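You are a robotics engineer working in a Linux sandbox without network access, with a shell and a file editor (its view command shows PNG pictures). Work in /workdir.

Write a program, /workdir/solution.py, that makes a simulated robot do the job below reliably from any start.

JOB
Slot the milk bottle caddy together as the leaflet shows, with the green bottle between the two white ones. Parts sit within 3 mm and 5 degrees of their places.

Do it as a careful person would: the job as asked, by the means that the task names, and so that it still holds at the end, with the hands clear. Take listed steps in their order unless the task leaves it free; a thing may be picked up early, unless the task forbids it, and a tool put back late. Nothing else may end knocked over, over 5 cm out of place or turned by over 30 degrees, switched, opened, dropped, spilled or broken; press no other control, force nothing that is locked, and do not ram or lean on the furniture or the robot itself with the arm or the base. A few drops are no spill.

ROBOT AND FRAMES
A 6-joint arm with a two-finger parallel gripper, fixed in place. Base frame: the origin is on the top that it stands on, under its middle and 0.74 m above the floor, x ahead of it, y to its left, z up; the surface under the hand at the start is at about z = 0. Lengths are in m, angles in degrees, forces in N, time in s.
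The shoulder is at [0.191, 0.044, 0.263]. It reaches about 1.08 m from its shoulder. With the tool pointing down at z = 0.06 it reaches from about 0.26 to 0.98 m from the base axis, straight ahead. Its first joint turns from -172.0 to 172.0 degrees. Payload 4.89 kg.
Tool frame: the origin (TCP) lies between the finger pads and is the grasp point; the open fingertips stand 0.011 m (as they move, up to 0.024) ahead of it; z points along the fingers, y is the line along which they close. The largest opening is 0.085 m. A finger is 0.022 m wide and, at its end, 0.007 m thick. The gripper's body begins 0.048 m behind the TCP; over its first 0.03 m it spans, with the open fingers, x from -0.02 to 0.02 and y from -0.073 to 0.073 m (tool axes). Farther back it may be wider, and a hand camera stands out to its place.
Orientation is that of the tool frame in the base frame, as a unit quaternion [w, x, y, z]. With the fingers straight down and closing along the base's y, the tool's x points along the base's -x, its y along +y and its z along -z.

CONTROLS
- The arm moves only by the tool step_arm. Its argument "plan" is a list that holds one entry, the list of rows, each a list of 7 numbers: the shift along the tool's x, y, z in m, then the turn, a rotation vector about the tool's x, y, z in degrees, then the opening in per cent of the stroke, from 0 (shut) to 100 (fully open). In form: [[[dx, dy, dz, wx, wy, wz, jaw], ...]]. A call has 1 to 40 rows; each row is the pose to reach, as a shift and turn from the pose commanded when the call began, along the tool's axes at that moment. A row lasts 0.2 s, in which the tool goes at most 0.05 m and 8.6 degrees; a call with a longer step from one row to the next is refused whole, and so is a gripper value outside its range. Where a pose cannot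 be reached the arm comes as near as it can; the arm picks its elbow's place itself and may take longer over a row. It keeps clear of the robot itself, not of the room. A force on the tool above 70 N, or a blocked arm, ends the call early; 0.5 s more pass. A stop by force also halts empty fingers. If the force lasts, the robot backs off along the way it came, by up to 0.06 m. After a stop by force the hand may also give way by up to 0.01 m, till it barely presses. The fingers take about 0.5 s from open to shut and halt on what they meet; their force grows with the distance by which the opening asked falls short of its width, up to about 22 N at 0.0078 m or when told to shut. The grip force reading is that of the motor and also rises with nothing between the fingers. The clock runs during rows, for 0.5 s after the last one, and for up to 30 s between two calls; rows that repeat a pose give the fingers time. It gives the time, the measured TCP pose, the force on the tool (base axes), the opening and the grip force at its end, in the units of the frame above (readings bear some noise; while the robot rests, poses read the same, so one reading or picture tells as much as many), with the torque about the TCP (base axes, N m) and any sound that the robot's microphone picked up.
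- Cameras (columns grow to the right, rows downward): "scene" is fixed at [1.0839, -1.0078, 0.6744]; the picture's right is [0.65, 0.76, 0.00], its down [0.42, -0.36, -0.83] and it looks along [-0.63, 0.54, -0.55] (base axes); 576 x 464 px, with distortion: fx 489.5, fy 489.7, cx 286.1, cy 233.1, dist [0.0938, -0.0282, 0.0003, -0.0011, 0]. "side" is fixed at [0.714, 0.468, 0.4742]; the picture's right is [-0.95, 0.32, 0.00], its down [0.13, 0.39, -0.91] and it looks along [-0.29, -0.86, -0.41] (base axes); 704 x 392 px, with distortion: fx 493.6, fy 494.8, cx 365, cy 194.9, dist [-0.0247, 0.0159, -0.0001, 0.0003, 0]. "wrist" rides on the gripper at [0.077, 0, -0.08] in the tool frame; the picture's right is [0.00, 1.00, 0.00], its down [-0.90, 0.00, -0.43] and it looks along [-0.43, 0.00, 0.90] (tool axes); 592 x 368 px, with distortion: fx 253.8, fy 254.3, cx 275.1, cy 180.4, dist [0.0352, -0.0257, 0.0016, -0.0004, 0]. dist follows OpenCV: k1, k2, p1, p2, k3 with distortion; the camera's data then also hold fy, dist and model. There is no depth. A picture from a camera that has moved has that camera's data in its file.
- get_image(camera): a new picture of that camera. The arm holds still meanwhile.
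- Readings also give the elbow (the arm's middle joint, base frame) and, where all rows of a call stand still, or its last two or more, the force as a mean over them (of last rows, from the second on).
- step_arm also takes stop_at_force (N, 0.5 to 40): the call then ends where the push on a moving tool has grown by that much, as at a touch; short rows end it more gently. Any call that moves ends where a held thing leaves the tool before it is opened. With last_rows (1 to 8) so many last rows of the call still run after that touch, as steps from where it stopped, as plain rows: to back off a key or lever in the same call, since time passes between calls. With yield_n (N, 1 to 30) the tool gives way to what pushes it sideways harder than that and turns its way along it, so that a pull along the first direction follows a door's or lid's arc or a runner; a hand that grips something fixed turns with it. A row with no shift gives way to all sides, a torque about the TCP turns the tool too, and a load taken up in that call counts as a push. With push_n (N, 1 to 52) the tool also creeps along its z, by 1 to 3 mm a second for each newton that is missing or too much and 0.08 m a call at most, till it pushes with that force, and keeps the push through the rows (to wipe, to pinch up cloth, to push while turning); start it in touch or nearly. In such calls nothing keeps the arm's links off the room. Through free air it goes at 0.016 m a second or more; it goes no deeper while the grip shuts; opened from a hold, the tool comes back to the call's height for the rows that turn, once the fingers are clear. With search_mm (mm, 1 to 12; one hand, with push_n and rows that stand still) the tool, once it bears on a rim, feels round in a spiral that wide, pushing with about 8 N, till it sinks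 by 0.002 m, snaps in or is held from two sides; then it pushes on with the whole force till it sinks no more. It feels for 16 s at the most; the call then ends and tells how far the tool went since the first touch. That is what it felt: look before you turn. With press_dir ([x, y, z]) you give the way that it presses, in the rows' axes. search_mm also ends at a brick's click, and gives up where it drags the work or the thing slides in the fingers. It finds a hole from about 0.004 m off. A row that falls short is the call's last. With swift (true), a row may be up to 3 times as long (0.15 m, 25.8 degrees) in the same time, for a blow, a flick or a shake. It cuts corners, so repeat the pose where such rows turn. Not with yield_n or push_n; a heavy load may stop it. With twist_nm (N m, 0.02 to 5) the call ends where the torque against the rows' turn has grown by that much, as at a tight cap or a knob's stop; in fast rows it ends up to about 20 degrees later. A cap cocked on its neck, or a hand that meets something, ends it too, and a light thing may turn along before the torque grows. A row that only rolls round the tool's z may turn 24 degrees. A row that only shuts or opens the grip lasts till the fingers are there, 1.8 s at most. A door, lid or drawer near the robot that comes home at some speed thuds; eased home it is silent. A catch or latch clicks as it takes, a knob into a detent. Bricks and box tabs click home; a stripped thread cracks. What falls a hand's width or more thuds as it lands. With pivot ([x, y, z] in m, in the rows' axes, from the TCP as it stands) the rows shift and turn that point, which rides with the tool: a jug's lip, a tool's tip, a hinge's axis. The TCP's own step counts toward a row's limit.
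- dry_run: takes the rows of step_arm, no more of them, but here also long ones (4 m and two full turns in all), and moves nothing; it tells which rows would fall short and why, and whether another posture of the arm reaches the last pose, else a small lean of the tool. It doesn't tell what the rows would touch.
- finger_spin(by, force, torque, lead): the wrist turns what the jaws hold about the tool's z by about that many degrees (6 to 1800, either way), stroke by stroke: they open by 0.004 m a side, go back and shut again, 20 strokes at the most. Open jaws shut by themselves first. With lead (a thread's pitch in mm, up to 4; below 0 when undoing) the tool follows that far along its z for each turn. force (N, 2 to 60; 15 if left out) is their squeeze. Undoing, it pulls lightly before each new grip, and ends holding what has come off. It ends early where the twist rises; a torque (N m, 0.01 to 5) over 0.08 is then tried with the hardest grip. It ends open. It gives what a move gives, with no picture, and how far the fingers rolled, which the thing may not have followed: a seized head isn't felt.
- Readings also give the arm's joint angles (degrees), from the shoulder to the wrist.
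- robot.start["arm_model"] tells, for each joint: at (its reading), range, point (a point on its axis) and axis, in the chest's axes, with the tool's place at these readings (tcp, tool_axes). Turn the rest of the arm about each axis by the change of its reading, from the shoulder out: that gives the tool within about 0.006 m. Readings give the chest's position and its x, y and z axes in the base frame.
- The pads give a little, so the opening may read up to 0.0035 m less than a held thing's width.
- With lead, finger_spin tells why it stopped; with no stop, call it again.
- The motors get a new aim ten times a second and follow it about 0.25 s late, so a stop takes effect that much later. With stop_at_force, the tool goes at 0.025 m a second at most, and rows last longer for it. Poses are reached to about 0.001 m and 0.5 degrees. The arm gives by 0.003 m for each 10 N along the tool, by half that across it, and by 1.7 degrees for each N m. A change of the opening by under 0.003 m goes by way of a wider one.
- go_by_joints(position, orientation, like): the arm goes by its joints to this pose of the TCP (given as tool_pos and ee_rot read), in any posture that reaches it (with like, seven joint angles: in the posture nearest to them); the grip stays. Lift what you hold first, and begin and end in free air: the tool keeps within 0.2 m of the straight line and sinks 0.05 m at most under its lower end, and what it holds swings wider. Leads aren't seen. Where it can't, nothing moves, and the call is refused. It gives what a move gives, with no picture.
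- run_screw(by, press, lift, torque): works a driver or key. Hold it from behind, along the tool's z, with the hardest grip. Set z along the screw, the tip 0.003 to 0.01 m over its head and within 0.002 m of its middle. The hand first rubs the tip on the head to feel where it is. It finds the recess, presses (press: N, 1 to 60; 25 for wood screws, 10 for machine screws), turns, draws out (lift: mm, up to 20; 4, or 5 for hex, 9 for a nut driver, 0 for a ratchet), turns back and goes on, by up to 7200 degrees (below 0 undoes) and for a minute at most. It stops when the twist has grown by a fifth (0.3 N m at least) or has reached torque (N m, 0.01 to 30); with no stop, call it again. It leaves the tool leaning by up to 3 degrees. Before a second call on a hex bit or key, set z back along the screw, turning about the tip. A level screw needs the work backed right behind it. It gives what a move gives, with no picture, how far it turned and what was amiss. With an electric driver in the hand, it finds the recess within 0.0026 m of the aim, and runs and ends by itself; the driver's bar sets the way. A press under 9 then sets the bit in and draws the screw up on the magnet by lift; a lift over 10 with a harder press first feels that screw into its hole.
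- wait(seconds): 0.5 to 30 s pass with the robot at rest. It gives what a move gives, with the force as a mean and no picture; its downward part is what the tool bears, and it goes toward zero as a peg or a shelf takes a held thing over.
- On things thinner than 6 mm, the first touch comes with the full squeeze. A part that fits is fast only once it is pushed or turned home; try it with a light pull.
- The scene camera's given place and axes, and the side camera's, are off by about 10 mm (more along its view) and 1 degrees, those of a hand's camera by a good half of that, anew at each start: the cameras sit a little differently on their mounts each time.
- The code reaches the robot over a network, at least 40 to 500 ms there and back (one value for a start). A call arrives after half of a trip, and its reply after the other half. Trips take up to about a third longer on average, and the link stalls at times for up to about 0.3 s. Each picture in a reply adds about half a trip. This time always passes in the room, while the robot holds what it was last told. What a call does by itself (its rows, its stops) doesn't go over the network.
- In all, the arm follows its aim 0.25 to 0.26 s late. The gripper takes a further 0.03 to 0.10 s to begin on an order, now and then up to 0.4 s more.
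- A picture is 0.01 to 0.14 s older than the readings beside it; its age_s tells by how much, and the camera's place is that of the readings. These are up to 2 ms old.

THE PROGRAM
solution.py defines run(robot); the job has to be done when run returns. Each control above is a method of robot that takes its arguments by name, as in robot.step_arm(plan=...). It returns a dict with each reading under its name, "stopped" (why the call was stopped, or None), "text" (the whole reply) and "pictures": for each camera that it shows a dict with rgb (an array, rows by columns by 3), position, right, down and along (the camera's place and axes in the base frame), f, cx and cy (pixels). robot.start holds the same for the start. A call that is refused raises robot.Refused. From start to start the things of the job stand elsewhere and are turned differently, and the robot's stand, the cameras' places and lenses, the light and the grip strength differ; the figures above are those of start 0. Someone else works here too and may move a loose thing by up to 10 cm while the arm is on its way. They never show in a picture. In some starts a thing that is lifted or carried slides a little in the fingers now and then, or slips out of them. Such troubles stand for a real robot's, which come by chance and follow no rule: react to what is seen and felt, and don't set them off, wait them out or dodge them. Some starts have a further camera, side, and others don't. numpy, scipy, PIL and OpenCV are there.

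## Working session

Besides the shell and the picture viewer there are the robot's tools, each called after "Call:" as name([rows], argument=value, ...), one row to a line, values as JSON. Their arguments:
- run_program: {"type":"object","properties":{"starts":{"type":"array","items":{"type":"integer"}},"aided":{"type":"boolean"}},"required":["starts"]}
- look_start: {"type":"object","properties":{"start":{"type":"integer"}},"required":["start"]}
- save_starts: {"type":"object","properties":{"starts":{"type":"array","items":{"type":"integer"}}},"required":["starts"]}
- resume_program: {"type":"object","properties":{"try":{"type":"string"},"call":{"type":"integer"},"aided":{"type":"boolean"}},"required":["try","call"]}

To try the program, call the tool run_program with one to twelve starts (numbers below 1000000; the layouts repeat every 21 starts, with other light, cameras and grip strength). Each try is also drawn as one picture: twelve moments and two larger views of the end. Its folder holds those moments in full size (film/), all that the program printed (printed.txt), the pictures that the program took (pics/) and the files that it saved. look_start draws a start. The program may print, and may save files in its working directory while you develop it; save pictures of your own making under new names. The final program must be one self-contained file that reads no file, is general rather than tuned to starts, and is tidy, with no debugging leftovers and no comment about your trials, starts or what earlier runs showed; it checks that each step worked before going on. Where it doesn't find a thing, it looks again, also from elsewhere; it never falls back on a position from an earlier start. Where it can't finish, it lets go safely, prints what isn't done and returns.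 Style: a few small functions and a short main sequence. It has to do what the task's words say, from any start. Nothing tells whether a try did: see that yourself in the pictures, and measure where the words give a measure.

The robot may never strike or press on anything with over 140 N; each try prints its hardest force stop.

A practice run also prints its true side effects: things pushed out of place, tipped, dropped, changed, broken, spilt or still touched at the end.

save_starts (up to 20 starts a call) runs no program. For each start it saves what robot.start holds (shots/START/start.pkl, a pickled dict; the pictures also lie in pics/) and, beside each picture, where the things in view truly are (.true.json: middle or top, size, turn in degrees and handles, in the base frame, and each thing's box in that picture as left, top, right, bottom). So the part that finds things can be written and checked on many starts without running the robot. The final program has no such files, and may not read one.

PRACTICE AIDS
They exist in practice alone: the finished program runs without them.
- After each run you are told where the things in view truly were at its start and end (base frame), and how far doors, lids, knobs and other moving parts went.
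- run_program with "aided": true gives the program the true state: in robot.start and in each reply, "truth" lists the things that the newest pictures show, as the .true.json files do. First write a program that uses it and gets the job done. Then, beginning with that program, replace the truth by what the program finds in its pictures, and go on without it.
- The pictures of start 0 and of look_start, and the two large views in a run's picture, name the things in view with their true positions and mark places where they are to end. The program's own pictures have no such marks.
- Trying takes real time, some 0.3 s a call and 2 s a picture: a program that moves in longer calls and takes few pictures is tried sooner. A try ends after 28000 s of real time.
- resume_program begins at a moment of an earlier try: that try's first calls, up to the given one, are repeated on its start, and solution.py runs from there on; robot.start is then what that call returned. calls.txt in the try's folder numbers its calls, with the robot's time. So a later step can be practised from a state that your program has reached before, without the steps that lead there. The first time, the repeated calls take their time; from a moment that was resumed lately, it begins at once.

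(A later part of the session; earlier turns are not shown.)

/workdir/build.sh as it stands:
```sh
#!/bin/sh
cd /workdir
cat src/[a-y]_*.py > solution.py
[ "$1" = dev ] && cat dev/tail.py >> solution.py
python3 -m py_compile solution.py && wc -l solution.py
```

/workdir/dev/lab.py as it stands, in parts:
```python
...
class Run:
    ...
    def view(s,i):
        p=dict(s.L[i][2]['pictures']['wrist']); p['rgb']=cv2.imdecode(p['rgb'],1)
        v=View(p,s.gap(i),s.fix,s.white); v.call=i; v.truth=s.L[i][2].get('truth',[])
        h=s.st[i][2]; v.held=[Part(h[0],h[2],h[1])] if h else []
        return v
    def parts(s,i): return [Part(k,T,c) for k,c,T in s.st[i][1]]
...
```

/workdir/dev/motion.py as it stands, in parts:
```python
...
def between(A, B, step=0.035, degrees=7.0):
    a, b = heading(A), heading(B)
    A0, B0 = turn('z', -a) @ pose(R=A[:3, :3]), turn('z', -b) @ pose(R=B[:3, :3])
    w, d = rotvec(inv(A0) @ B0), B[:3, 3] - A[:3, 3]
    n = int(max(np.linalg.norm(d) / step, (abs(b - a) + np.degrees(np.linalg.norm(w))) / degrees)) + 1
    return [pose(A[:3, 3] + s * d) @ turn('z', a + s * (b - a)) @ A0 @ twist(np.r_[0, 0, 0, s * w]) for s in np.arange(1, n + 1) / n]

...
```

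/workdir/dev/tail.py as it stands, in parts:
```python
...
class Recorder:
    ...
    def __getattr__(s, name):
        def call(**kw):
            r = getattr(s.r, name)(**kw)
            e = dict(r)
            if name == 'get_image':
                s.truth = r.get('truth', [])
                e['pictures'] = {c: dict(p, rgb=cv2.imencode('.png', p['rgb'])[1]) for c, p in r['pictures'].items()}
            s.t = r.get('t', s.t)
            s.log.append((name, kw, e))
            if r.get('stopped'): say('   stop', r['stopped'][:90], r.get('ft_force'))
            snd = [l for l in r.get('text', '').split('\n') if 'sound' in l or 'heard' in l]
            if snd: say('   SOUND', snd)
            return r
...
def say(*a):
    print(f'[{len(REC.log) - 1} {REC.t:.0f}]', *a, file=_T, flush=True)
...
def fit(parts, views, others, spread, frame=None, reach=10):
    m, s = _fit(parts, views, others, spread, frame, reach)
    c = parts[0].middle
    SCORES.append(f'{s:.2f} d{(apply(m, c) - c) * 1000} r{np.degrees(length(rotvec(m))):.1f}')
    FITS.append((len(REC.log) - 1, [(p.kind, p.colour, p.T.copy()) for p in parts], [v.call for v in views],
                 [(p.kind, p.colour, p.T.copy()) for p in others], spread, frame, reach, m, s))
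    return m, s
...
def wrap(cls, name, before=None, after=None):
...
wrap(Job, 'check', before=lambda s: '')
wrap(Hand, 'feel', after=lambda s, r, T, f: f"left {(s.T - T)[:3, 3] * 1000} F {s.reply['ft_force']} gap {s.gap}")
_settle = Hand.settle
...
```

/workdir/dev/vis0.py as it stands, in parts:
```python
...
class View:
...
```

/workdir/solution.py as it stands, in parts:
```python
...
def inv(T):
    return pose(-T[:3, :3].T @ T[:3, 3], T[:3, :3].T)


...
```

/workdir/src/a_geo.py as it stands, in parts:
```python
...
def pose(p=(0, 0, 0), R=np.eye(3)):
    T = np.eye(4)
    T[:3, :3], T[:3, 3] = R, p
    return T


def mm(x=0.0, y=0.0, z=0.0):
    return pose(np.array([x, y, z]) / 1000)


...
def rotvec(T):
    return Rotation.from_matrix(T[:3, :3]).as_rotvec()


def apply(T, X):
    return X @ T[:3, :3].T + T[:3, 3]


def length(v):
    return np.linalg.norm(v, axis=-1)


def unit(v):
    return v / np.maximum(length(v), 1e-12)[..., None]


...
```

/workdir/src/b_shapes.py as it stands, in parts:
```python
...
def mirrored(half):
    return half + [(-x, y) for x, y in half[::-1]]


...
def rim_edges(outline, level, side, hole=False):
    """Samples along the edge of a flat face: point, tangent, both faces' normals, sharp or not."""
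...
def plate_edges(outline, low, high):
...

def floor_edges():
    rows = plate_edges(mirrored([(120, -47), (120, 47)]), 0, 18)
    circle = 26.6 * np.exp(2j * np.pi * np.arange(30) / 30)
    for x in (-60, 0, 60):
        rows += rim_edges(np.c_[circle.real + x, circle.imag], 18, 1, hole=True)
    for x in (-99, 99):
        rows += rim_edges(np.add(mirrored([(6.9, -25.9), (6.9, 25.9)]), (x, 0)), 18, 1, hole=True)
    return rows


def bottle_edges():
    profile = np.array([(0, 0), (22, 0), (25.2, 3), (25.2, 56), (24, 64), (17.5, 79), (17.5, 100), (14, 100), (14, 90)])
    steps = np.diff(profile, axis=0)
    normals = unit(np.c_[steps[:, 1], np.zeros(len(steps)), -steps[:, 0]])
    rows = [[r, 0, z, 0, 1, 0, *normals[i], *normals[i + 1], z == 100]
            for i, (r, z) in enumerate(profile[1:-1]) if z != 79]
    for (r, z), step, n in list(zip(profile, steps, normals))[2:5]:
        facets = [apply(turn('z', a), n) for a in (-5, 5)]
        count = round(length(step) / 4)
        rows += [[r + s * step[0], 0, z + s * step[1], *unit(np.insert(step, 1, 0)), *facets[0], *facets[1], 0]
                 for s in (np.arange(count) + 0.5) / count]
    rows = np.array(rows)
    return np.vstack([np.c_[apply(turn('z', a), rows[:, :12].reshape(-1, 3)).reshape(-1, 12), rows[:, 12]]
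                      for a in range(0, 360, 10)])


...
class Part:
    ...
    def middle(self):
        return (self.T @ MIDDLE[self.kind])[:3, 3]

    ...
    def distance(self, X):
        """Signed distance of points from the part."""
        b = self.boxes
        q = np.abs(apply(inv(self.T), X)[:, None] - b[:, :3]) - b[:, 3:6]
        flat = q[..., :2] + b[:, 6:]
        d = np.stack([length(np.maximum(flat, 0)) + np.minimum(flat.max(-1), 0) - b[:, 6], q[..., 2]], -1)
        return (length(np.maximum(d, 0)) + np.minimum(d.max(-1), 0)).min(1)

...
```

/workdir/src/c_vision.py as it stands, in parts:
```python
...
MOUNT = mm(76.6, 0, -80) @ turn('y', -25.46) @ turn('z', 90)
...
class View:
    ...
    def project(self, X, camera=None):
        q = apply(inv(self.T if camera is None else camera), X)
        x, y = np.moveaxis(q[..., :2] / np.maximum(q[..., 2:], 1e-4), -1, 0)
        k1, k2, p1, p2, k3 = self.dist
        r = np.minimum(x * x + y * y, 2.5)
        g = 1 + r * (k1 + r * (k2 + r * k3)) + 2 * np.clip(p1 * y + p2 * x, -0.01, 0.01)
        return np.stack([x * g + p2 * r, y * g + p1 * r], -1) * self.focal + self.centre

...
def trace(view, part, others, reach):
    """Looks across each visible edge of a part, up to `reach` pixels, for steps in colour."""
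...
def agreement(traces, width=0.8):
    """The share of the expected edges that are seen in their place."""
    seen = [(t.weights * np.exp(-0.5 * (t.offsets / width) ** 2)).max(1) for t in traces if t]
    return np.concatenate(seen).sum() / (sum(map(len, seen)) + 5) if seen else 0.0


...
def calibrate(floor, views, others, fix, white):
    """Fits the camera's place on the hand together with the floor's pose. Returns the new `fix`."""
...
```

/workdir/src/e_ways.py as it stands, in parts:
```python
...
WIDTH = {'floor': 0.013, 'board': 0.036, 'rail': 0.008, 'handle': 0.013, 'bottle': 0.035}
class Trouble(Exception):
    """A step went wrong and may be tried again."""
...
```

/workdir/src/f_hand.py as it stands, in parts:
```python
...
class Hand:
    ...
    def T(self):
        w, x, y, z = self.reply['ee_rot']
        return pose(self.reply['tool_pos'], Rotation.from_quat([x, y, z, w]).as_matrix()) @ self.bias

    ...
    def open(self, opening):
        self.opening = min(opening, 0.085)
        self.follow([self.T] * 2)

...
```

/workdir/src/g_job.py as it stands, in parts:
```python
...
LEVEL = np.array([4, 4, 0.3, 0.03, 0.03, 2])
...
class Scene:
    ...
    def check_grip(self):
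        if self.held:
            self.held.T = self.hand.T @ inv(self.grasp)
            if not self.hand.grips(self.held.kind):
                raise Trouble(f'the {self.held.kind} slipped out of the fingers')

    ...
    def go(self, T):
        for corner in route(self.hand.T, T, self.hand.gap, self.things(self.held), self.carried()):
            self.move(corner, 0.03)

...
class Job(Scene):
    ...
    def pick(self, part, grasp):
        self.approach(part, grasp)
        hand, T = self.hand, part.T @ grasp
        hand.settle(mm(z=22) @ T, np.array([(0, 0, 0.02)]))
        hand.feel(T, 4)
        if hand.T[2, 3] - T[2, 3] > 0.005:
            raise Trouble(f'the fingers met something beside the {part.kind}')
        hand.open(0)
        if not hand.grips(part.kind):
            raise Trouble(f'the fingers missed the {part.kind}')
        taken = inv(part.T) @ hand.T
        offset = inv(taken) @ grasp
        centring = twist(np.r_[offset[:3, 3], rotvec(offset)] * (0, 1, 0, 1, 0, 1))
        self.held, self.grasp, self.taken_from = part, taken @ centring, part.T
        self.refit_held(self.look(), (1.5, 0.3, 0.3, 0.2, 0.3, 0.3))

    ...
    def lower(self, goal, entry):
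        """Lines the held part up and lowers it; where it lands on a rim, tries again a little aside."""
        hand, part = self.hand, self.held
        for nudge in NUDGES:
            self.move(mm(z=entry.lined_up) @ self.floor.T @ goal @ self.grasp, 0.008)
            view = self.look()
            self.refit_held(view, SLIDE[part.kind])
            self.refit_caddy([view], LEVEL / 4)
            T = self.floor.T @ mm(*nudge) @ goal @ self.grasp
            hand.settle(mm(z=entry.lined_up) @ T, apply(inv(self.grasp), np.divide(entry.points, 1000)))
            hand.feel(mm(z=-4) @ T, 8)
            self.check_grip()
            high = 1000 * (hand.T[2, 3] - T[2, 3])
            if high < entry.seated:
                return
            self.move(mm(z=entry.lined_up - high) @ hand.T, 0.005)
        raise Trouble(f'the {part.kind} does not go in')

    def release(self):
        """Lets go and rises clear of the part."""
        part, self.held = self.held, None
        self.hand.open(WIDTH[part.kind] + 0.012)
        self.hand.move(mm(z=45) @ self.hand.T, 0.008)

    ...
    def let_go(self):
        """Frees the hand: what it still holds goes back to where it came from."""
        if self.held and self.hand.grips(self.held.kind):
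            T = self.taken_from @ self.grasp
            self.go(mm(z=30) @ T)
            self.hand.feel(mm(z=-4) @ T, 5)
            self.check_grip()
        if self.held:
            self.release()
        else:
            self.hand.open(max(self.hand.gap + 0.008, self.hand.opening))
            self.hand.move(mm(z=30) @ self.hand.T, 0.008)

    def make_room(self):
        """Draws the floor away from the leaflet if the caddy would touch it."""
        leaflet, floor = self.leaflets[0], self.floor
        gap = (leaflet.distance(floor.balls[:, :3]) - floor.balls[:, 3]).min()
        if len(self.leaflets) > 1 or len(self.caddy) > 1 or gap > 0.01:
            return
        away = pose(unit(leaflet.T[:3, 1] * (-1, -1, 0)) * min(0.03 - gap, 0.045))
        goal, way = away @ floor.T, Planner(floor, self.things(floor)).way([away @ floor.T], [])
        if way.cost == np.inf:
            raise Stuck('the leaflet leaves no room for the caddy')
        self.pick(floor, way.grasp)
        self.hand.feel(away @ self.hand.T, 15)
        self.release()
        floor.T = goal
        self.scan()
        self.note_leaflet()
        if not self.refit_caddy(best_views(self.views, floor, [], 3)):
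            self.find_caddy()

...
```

View /tmp/m1.png

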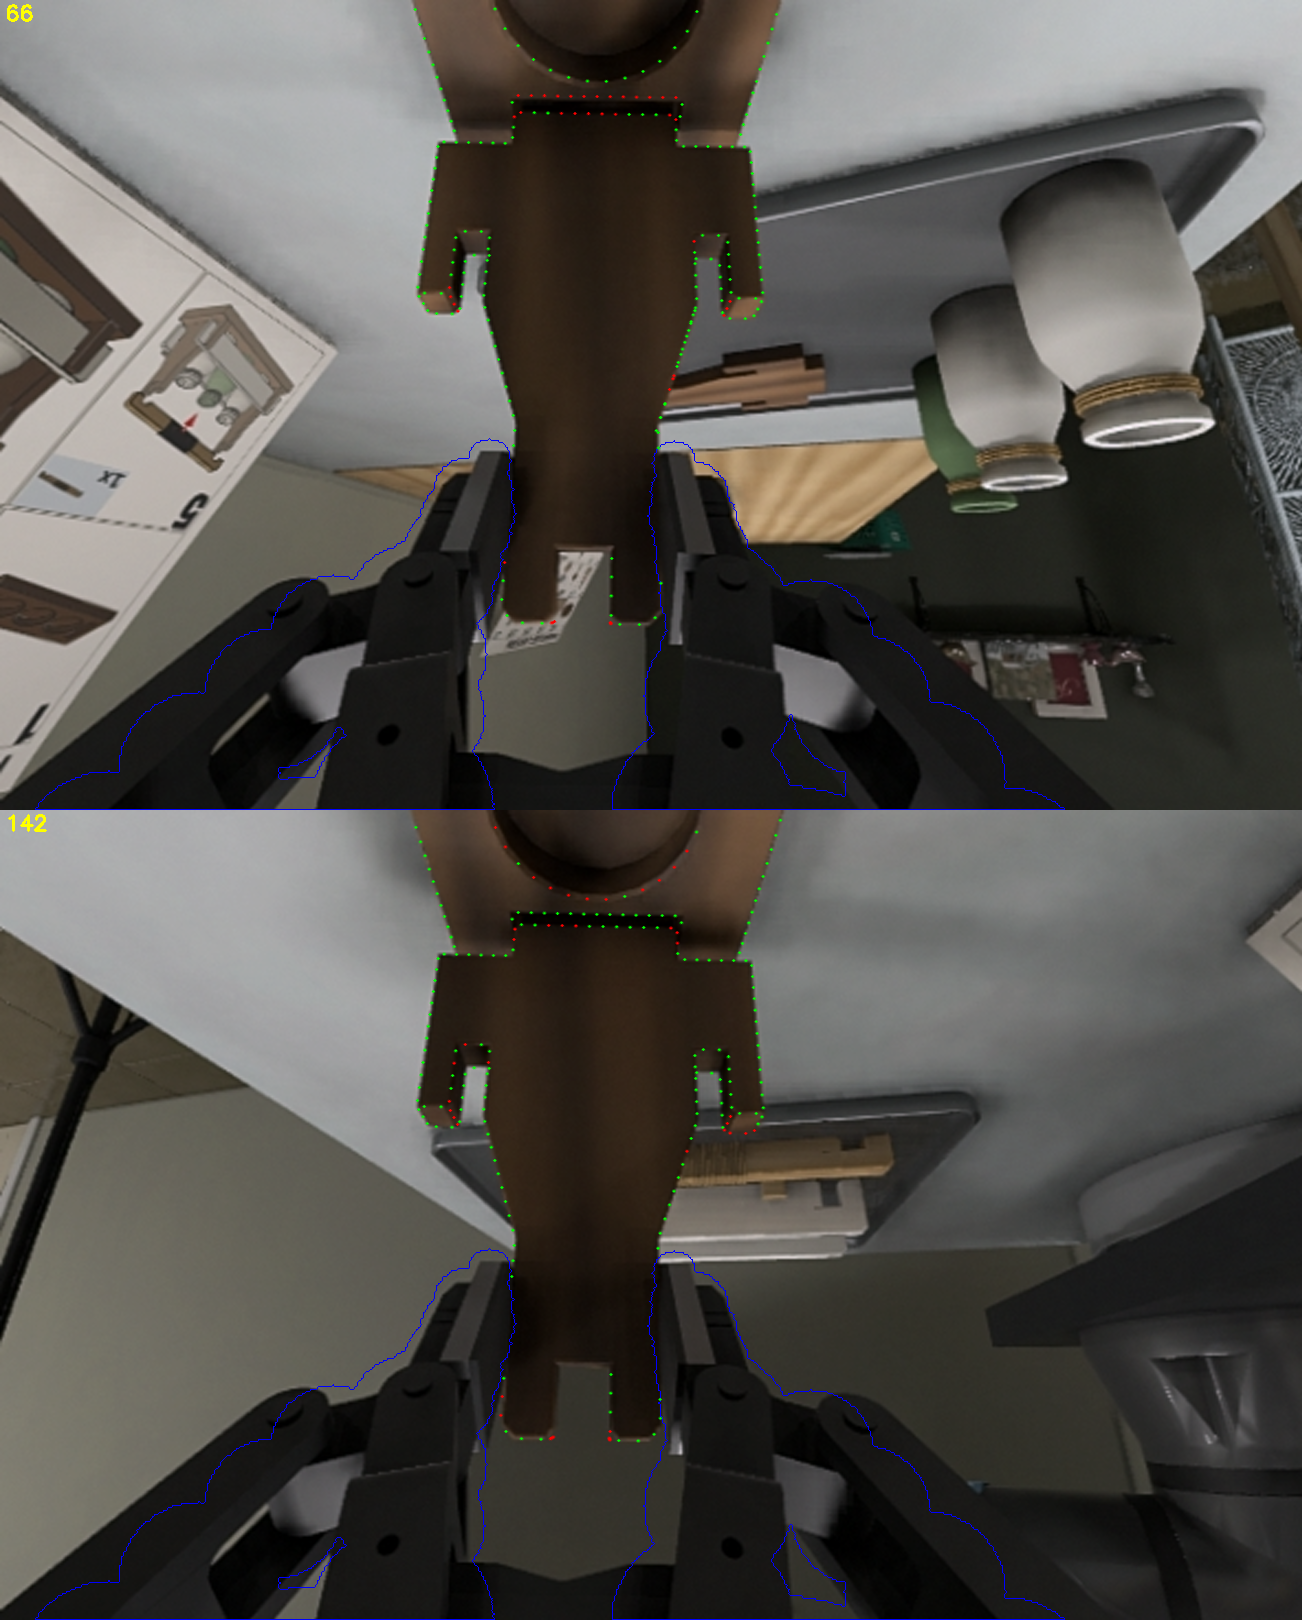

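```bash
cd /workdir; cat > /tmp/r1.py <<'E'
exec(open('/workdir/dev/lab.py').read())
R=Run('008_start7')
rows=[]
F=[p for p in R.parts(30) if p.kind=='floor'][0]
for i in sorted(R.st):
    if i>150 or i<18: continue
    v=R.view(i); P=R.parts(i) if i>25 else R.parts(30)
    t=trace(v,F,[p for p in P if p.kind!='floor'],3)
    if not t: continue
    X=apply(inv(F.T),t.points)*1000; eye=apply(inv(F.T),v.T[:3,3])*1000
    for x,W,n,o,w in zip(X,t.points,t.normals,t.offsets,t.weights):
        if w[0]<.4: continue
        if x[2]<10: kind='bottom'; d=np.array([np.sign(x[0]),0,0]) if abs(x[0])>119 else np.array([0,np.sign(x[1]),0])
        elif abs(x[0])>119 or abs(x[1])>46: kind='outer'; d=np.array([np.sign(x[0]),0,0]) if abs(x[0])>119 else np.array([0,np.sign(x[1]),0])
        elif abs(x[0])>90: kind='mortise'; d=np.array([0,-np.sign(x[1]),0]) if abs(x[1])>25.5 else np.array([-np.sign(x[0]-99*np.sign(x[0])),0,0])
        else: kind='pocket'; d=-unit((x-(round(x[0]/60)*60,0,0))*(1,1,0))
        # d: out of the material, level
        g=(v.project(W+F.T[:3,:3]@d*.001)-v.project(W))@n
        if abs(g)<.5: continue
        ray=unit(eye-x); ang=np.degrees(np.arctan2(ray@d,ray[2]))
        rows.append((kind,ang,o[0]/g,length(eye-x),i))
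for k in ('outer','bottom','pocket','mortise'):
  for near in (1,0):
    out=[]
    for a in range(-60,60,15):
        r=[x[2] for x in rows if x[0]==k and a<=x[1]<a+15 and (x[3]<230)==near]
        out.append(f'{a:4d}:{np.median(r):5.2f}±{np.std(r):.1f}({len(r):3d})' if len(r)>8 else ' '*19)
    print(f'{k:8s}',near,' '.join(out))
E
python3 /tmp/r1.py
```

```text
outer    1  -60: 0.08±0.5( 50)  -45: 0.06±0.3( 83)  -30: 0.00±0.4(358)  -15: 0.22±0.5(100)    0:-0.03±0.5( 84)   15:-0.26±0.2( 43)   30: 0.24±0.3( 26)                    
outer    0  -60:-0.08±0.6(122)  -45: 0.18±0.5(296)  -30: 0.25±0.3(291)  -15: 0.36±0.4(352)    0:-0.01±0.6( 80)   15: 0.05±0.6(126)                                        
bottom   1                                                                                    0: 0.03±0.1( 64)   15:-0.03±0.1( 25)   30:-0.53±0.3( 47)                    
bottom   0                                                                                    0:-0.13±0.5(303)   15:-0.05±0.7( 80)                                        
pocket   1                                          -30:-0.46±0.3( 22)  -15:-0.40±0.4( 28)    0: 0.13±0.8( 25)   15: 0.68±0.7( 73)   30: 1.11±0.7(105)   45: 2.32±0.6(  9)
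pocket   0                      -45:-0.52±0.6( 17)  -30:-0.44±0.4( 58)  -15:-0.52±0.6(116)    0: 0.24±0.7(129)   15: 0.59±0.5(142)   30: 1.08±0.8( 98)   45: 1.29±1.6( 29)
mortise  1                      -45: 0.28±0.5(108)  -30: 0.22±0.4( 42)  -15: 0.14±0.5( 19)    0: 0.24±0.8( 53)   15: 1.36±0.8( 41)   30: 1.57±0.8( 97)                    
mortise  0  -60: 0.71±0.7( 37)  -45: 0.24±0.4( 52)  -30: 0.05±0.4( 84)  -15: 0.10±0.6( 31)    0: 0.70±0.6( 35)   15: 1.05±0.5( 99)   30: 1.71±0.5( 67)   45: 1.86±0.7( 39)
```

```bash
cd /workdir; python3 - <<'E'
s=open('src/b_shapes.py').read()
i=s.index('def floor_edges'); j=s.index('def bottle_edges')
s=s[:i]+'''def hole_edges(outline):
    """A bevelled rim shows its top where the eye looks over it, and its foot where the eye sees the wall."""
    top = np.array(rim_edges(outline, 18, 1, hole=True))
    foot, wall = top.copy(), top[:, 9:12]
    foot[:, :3], foot[:, 6:9], top[:, 12] = top[:, :3] + 0.7 * wall - (0, 0, 1.6), wall, 0
    return [*top, *foot]


def floor_edges():
    rows = plate_edges(mirrored([(120, -47), (120, 47)]), 0, 18)
    circle = 27.3 * np.exp(2j * np.pi * np.arange(30) / 30)
    for x in (-60, 0, 60):
        rows += hole_edges(np.c_[circle.real + x, circle.imag])
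    for x in (-99, 99):
        rows += hole_edges(np.add(mirrored([(7, -26), (7, 26)]), (x, 0)))
    return rows


'''+s[j:]
open('src/b_shapes.py','w').write(s)
s=open('/tmp/r1.py').read()
s=s.replace("for i in sorted(R.st):","""V=[R.view(i) for i in sorted(R.st) if i<=25]; L=[p for p in R.parts(30) if p.kind=='leaflet']
print(R.fix[:3,3]*1000,F.T[:3,3]*1000); R.fix=calibrate(F,V,L,R.fix,R.white); print(R.fix[:3,3]*1000,F.T[:3,3]*1000,np.degrees(np.arctan2(F.T[1,0],F.T[0,0])),[round(agreement([trace(v,F,L,2)]),2) for v in V])
for i in (41,43,64,66,74,115,117,140,142):
    v=R.view(i); m,sc=fit([F],[v],[p for p in R.parts(i) if p.kind!='floor' and p.distance(v.held[0].middle[None])[0]>0],LEVEL); print(i,round(sc,2),(apply(m,F.middle)-F.middle)*1000,np.degrees(rotvec(m)[2]).round(2))
for i in sorted(R.st):""")
open('/tmp/r1.py','w').write(s)
E
python3 /tmp/r1.py
```

```text
[  5.09   4.03 -10.76] [ 364.57 -418.46   -0.04]
[  5.03   4.14 -10.49] [ 364.46 -418.4    -0.  ] 74.38985629098185 [np.float64(0.67), np.float64(0.75), np.float64(0.63), np.float64(0.7), np.float64(0.69), np.float64(0.62), np.float64(0.63), np.float64(0.66), np.float64(0.68), np.float64(0.72), np.float64(0.64), np.float64(0.72)]
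41 0.79 [ 0.1   0.25 -0.27] -0.11
43 0.8 [ 0.17  0.18 -0.39] -0.09
64 0.74 [0.1  0.33 0.  ] -0.05
66 0.65 [ 0.16  0.04 -0.02] -0.19
74 0.62 [ 0.28  0.21 -0.02] -0.27
115 0.71 [-0.48  0.29  0.08] -0.08
117 0.75 [-0.21  0.48  0.1 ] -0.05
140 0.7 [0.05 0.65 0.02] -0.12
142 0.65 [-0.1   0.68 -0.02] -0.18
outer    1  -60:-0.17±0.5( 50)  -45:-0.20±0.3( 85)  -30: 0.03±0.3(359)  -15: 0.03±0.5(102)    0: 0.02±0.6( 86)   15:-0.23±0.2( 44)   30: 0.49±0.3( 26)                    
outer    0  -60:-0.19±0.6(121)  -45:-0.02±0.5(294)  -30: 0.14±0.3(290)  -15: 0.33±0.4(350)    0: 0.05±0.5( 84)   15: 0.17±0.6(125)                                        
bottom   1                                                                                    0: 0.09±0.2( 65)   15:-0.08±0.1( 25)   30:-0.25±0.3( 47)                    
bottom   0                                                                                    0:-0.04±0.4(304)   15:-0.15±0.7( 80)                                        
pocket   1                                          -30:-0.26±0.3( 21)  -15:-0.06±0.4( 28)    0: 0.25±0.9( 26)   15: 0.16±0.8( 76)   30: 0.10±0.8( 98)                    
pocket   0                      -45:-0.40±0.6( 17)  -30:-0.15±0.4( 58)  -15:-0.08±0.6(115)    0: 0.07±0.8(128)   15: 0.25±0.5(141)   30: 0.27±0.7( 94)   45: 0.11±0.8( 29)
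mortise  1                      -45:-0.16±0.5(104)  -30:-0.23±0.4( 43)  -15:-0.11±0.5( 20)    0:-0.53±0.8( 61)   15: 0.34±0.7( 45)   30: 0.18±0.4(100)                    
mortise  0  -60: 0.17±0.6( 37)  -45:-0.24±0.4( 52)  -30:-0.24±0.4( 87)  -15:-0.13±0.5( 36)    0: 0.29±0.5( 39)   15: 0.02±0.5(115)   30: 0.24±0.5( 71)   45:-0.29±0.6( 39)
```

```bash
cd /workdir; cat > src/f_hand.py <<'E'


# ---------------------------------------------------------------- the hand

class Hand:
    def __init__(self, robot):
        self.robot, self.reply, self.opening = robot, robot.start, 0.085
        self.bias, self.fix, self.white = np.eye(4), np.eye(4), None

    @property
    def T(self):
        w, x, y, z = self.reply['ee_rot']
        return pose(self.reply['tool_pos'], Rotation.from_quat([x, y, z, w]).as_matrix()) @ self.bias

    @property
    def gap(self):
        return self.reply['finger_gap']

    def look(self):
        """A new view. The camera's given place also corrects the reading of the tool's pose."""
        view = View(self.robot.get_image(camera='wrist')['pictures']['wrist'], self.gap, self.fix, self.white)
        self.bias = self.bias @ inv(self.T) @ view.given @ inv(MOUNT)
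        return view

    def follow(self, path, **options):
        """Moves through the poses. Returns why it was stopped, if it was."""
        while path:
            steps = [inv(self.T) @ T for T in path[:40]]
            rows = [[*S[:3, 3].tolist(), *np.degrees(rotvec(S)).tolist(), self.opening / 0.00085] for S in steps]
            rows = list(takewhile(lambda row: length(row[3:6]) < 150, rows))
            self.reply, path = self.robot.step_arm(plan=[rows], **options), path[len(rows):]
            if self.reply['stopped']:
                return self.reply['stopped']
        return None

    def move(self, T, step=0.015):
        stopped = self.follow(between(self.T, T, step, 6))
        if stopped or length((T - self.T)[:3, 3]) > 0.01:
            raise Trouble(stopped or 'the arm fell short')

    def rise(self, height):
        self.move(mm(z=height) @ self.T, 0.008)

    def feel(self, shift, force):
        """Shifts slowly until something resists."""
        self.follow(between(self.T, shift @ self.T, 0.002, 1), stop_at_force=force)

    def over(self, T):
        """How far (mm) the tool is above a pose."""
        return 1000 * (self.T[2, 3] - T[2, 3])

    def settle(self, T, points):
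        """Goes to a pose and trims it until these points, which ride with the tool, are right over their places."""
        self.move(T, 0.008)
        for tolerance in np.linspace(0.0004, 0.0008, 8):
            miss = (apply(T, points) - apply(self.T, points)) * (1, 1, 0)
            if length(miss).max() < tolerance:
                break
            self.move(T if length(miss - miss.mean(0)).max() > 0.0004 else pose(miss.mean(0)) @ self.T)

    def open(self, opening):
        self.opening = min(opening, 0.085)
        self.follow([self.T] * 2)

    def grips(self, kind):
        return self.opening == 0 and abs(self.gap - WIDTH[kind]) < 0.004
E
python3 - <<'E'
s=open('/workdir/src/g_job.py').read()
def rep(a,b):
    global s
    assert a in s,a
    s=s.replace(a,b)
rep('''        hand.feel(T, 4)
        if hand.T[2, 3] - T[2, 3] > 0.005:''','''        hand.feel(mm(z=-hand.over(T)), 4)
        if hand.over(T) > 5:''')
rep('''            hand.feel(mm(z=-4) @ T, 8)
            self.check_grip()
            high = 1000 * (hand.T[2, 3] - T[2, 3])
            if high < entry.seated:
                return
            self.move(mm(z=entry.lined_up - high) @ hand.T, 0.005)
''','''            hand.feel(mm(z=-hand.over(T) - 4), 8)
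            self.check_grip()
            if hand.over(T) < entry.seated:
                return
            hand.rise(entry.lined_up - hand.over(T))
''')
rep("        self.hand.move(mm(z=45) @ self.hand.T, 0.008)","        self.hand.rise(45)")
rep("            self.hand.move(mm(z=30) @ self.hand.T, 0.008)","            self.hand.rise(30)")
rep('''            self.go(mm(z=30) @ T)
            self.hand.feel(mm(z=-4) @ T, 5)
''','''            self.go(mm(z=30) @ T)
            self.hand.settle(mm(z=20) @ T, np.zeros((1, 3)))
            self.hand.feel(mm(z=-26), 5)
''')
rep("self.hand.feel(away @ self.hand.T, 15)","self.hand.feel(away, 15)")
open('/workdir/src/g_job.py','w').write(s)
s=open('/workdir/dev/tail.py').read()
rep('''wrap(Hand, 'feel', after=lambda s, r, T, f: f"left {(s.T - T)[:3, 3] * 1000} F {s.reply['ft_force']} gap {s.gap}")''',
'''_feel = Hand.feel
def _f(self, shift, force):
    T = shift @ self.T; _feel(self, shift, force)
    say(f"feel left {(self.T - T)[:3, 3] * 1000} r {np.degrees(rotvec(self.T @ inv(T)))} gap {self.gap}")
Hand.feel = _f''')
rep("if r.get('stopped'): say(","if r.get('stopped') and 'as much as was asked' not in r['stopped']: say(")
open('/workdir/dev/tail.py','w').write(s)
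E
./build.sh dev
```

```text
1235 solution.py
```

Call:
run_program(starts=[7,0], aided=true)

```text
start 7: the program ran to its end; ended at 784 s after 442 calls; force stops 0; side effects: none; picture: runs/009_start7/film.png
truly, at the start (base frame, m): caddy floor middle [0.364, -0.418, 0.009], turned 74.0 degrees; caddy end board middle [0.357, -0.786, 0.01], turned 96.0 degrees; caddy side rail middle [0.393, -0.062, 0.024], turned 175.0 degrees; caddy end board middle [0.344, -0.659, 0.01], turned 96.0 degrees; caddy side rail middle [0.398, -0.002, 0.024], turned 175.0 degrees; caddy handle middle [0.387, -0.129, 0.015], turned 175.0 degrees; white milk bottle middle [0.511, -0.616, 0.054], turned -53.0 degrees; green milk bottle middle [0.514, -0.792, 0.054], turned -174.0 degrees; white milk bottle middle [0.506, -0.708, 0.054], turned -174.0 degrees; caddy leaflet middle [0.049, -0.447, 0.133], turned 81.0 degrees; caddy rail tray middle [0.394, -0.042, 0.009], turned 85.0 degrees
truly, at the end (base frame, m): caddy floor middle [0.363, -0.417, 0.009], turned 75.0 degrees; caddy end board middle [0.388, -0.321, 0.079], turned -15.0 degrees; caddy side rail middle [0.395, -0.425, 0.05], turned -105.0 degrees; caddy end board middle [0.337, -0.513, 0.079], turned 165.0 degrees; caddy side rail middle [0.33, -0.409, 0.05], turned -105.0 degrees; caddy handle middle [0.363, -0.417, 0.138], turned -105.0 degrees; white milk bottle middle [0.347, -0.475, 0.056], turned 7.0 degrees; green milk bottle middle [0.363, -0.417, 0.056], turned -174.0 degrees; white milk bottle middle [0.378, -0.359, 0.056], turned -110.0 degrees; caddy board tray middle [0.411, -0.717, 0.007], turned 96.0 degrees; caddy leaflet middle [0.049, -0.447, 0.133], turned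 81.0 degrees
Trying again: stopped in row 4: the held thing left the tool; the commanded pose is now the measured one.
Trying again: the rail does not go in.
The caddy is together.
calls 443 t 783 cpu 56

start 0: the program ran to its end; ended at 119 s after 60 calls; force stops 0; side effects: none; picture: runs/009_start0/film.png
truly, at the start (base frame, m): caddy floor middle [0.384, -0.414, 0.009], turned -154.0 degrees; caddy end board middle [0.348, -0.824, 0.01], turned 97.0 degrees; caddy side rail middle [0.394, -0.074, 0.024], turned -178.0 degrees; caddy end board middle [0.333, -0.697, 0.01], turned 97.0 degrees; caddy side rail middle [0.397, -0.015, 0.024], turned -178.0 degrees; caddy handle middle [0.386, -0.137, 0.015], turned -180.0 degrees; white milk bottle middle [0.485, -0.657, 0.054], turned -173.0 degrees; green milk bottle middle [0.507, -0.839, 0.054], turned 164.0 degrees; white milk bottle middle [0.495, -0.742, 0.054], turned -173.0 degrees; caddy leaflet middle [0.176, -0.439, 0.143], turned 98.0 degrees; caddy board tray middle [0.403, -0.757, 0.007], turned 98.0 degrees
truly, at the end (base frame, m): caddy floor middle [0.425, -0.409, 0.009], turned -154.0 degrees; caddy end board middle [0.348, -0.824, 0.01], turned 97.0 degrees; caddy side rail middle [0.394, -0.074, 0.024], turned -178.0 degrees; caddy end board middle [0.333, -0.697, 0.01], turned 97.0 degrees; caddy side rail middle [0.397, -0.015, 0.024], turned -178.0 degrees; caddy handle middle [0.386, -0.137, 0.015], turned -180.0 degrees; white milk bottle middle [0.485, -0.657, 0.054], turned -173.0 degrees; green milk bottle middle [0.507, -0.839, 0.054], turned 164.0 degrees; white milk bottle middle [0.495, -0.742, 0.054], turned -173.0 degrees; caddy board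 tray middle [0.403, -0.757, 0.007], turned 98.0 degrees
Not finished: the hand has no room to move the walnut board. Still loose: walnut board, walnut board, white rail, white rail, white bottle, white bottle, green bottle, oak handle
calls 61 t 119 cpu 23
```

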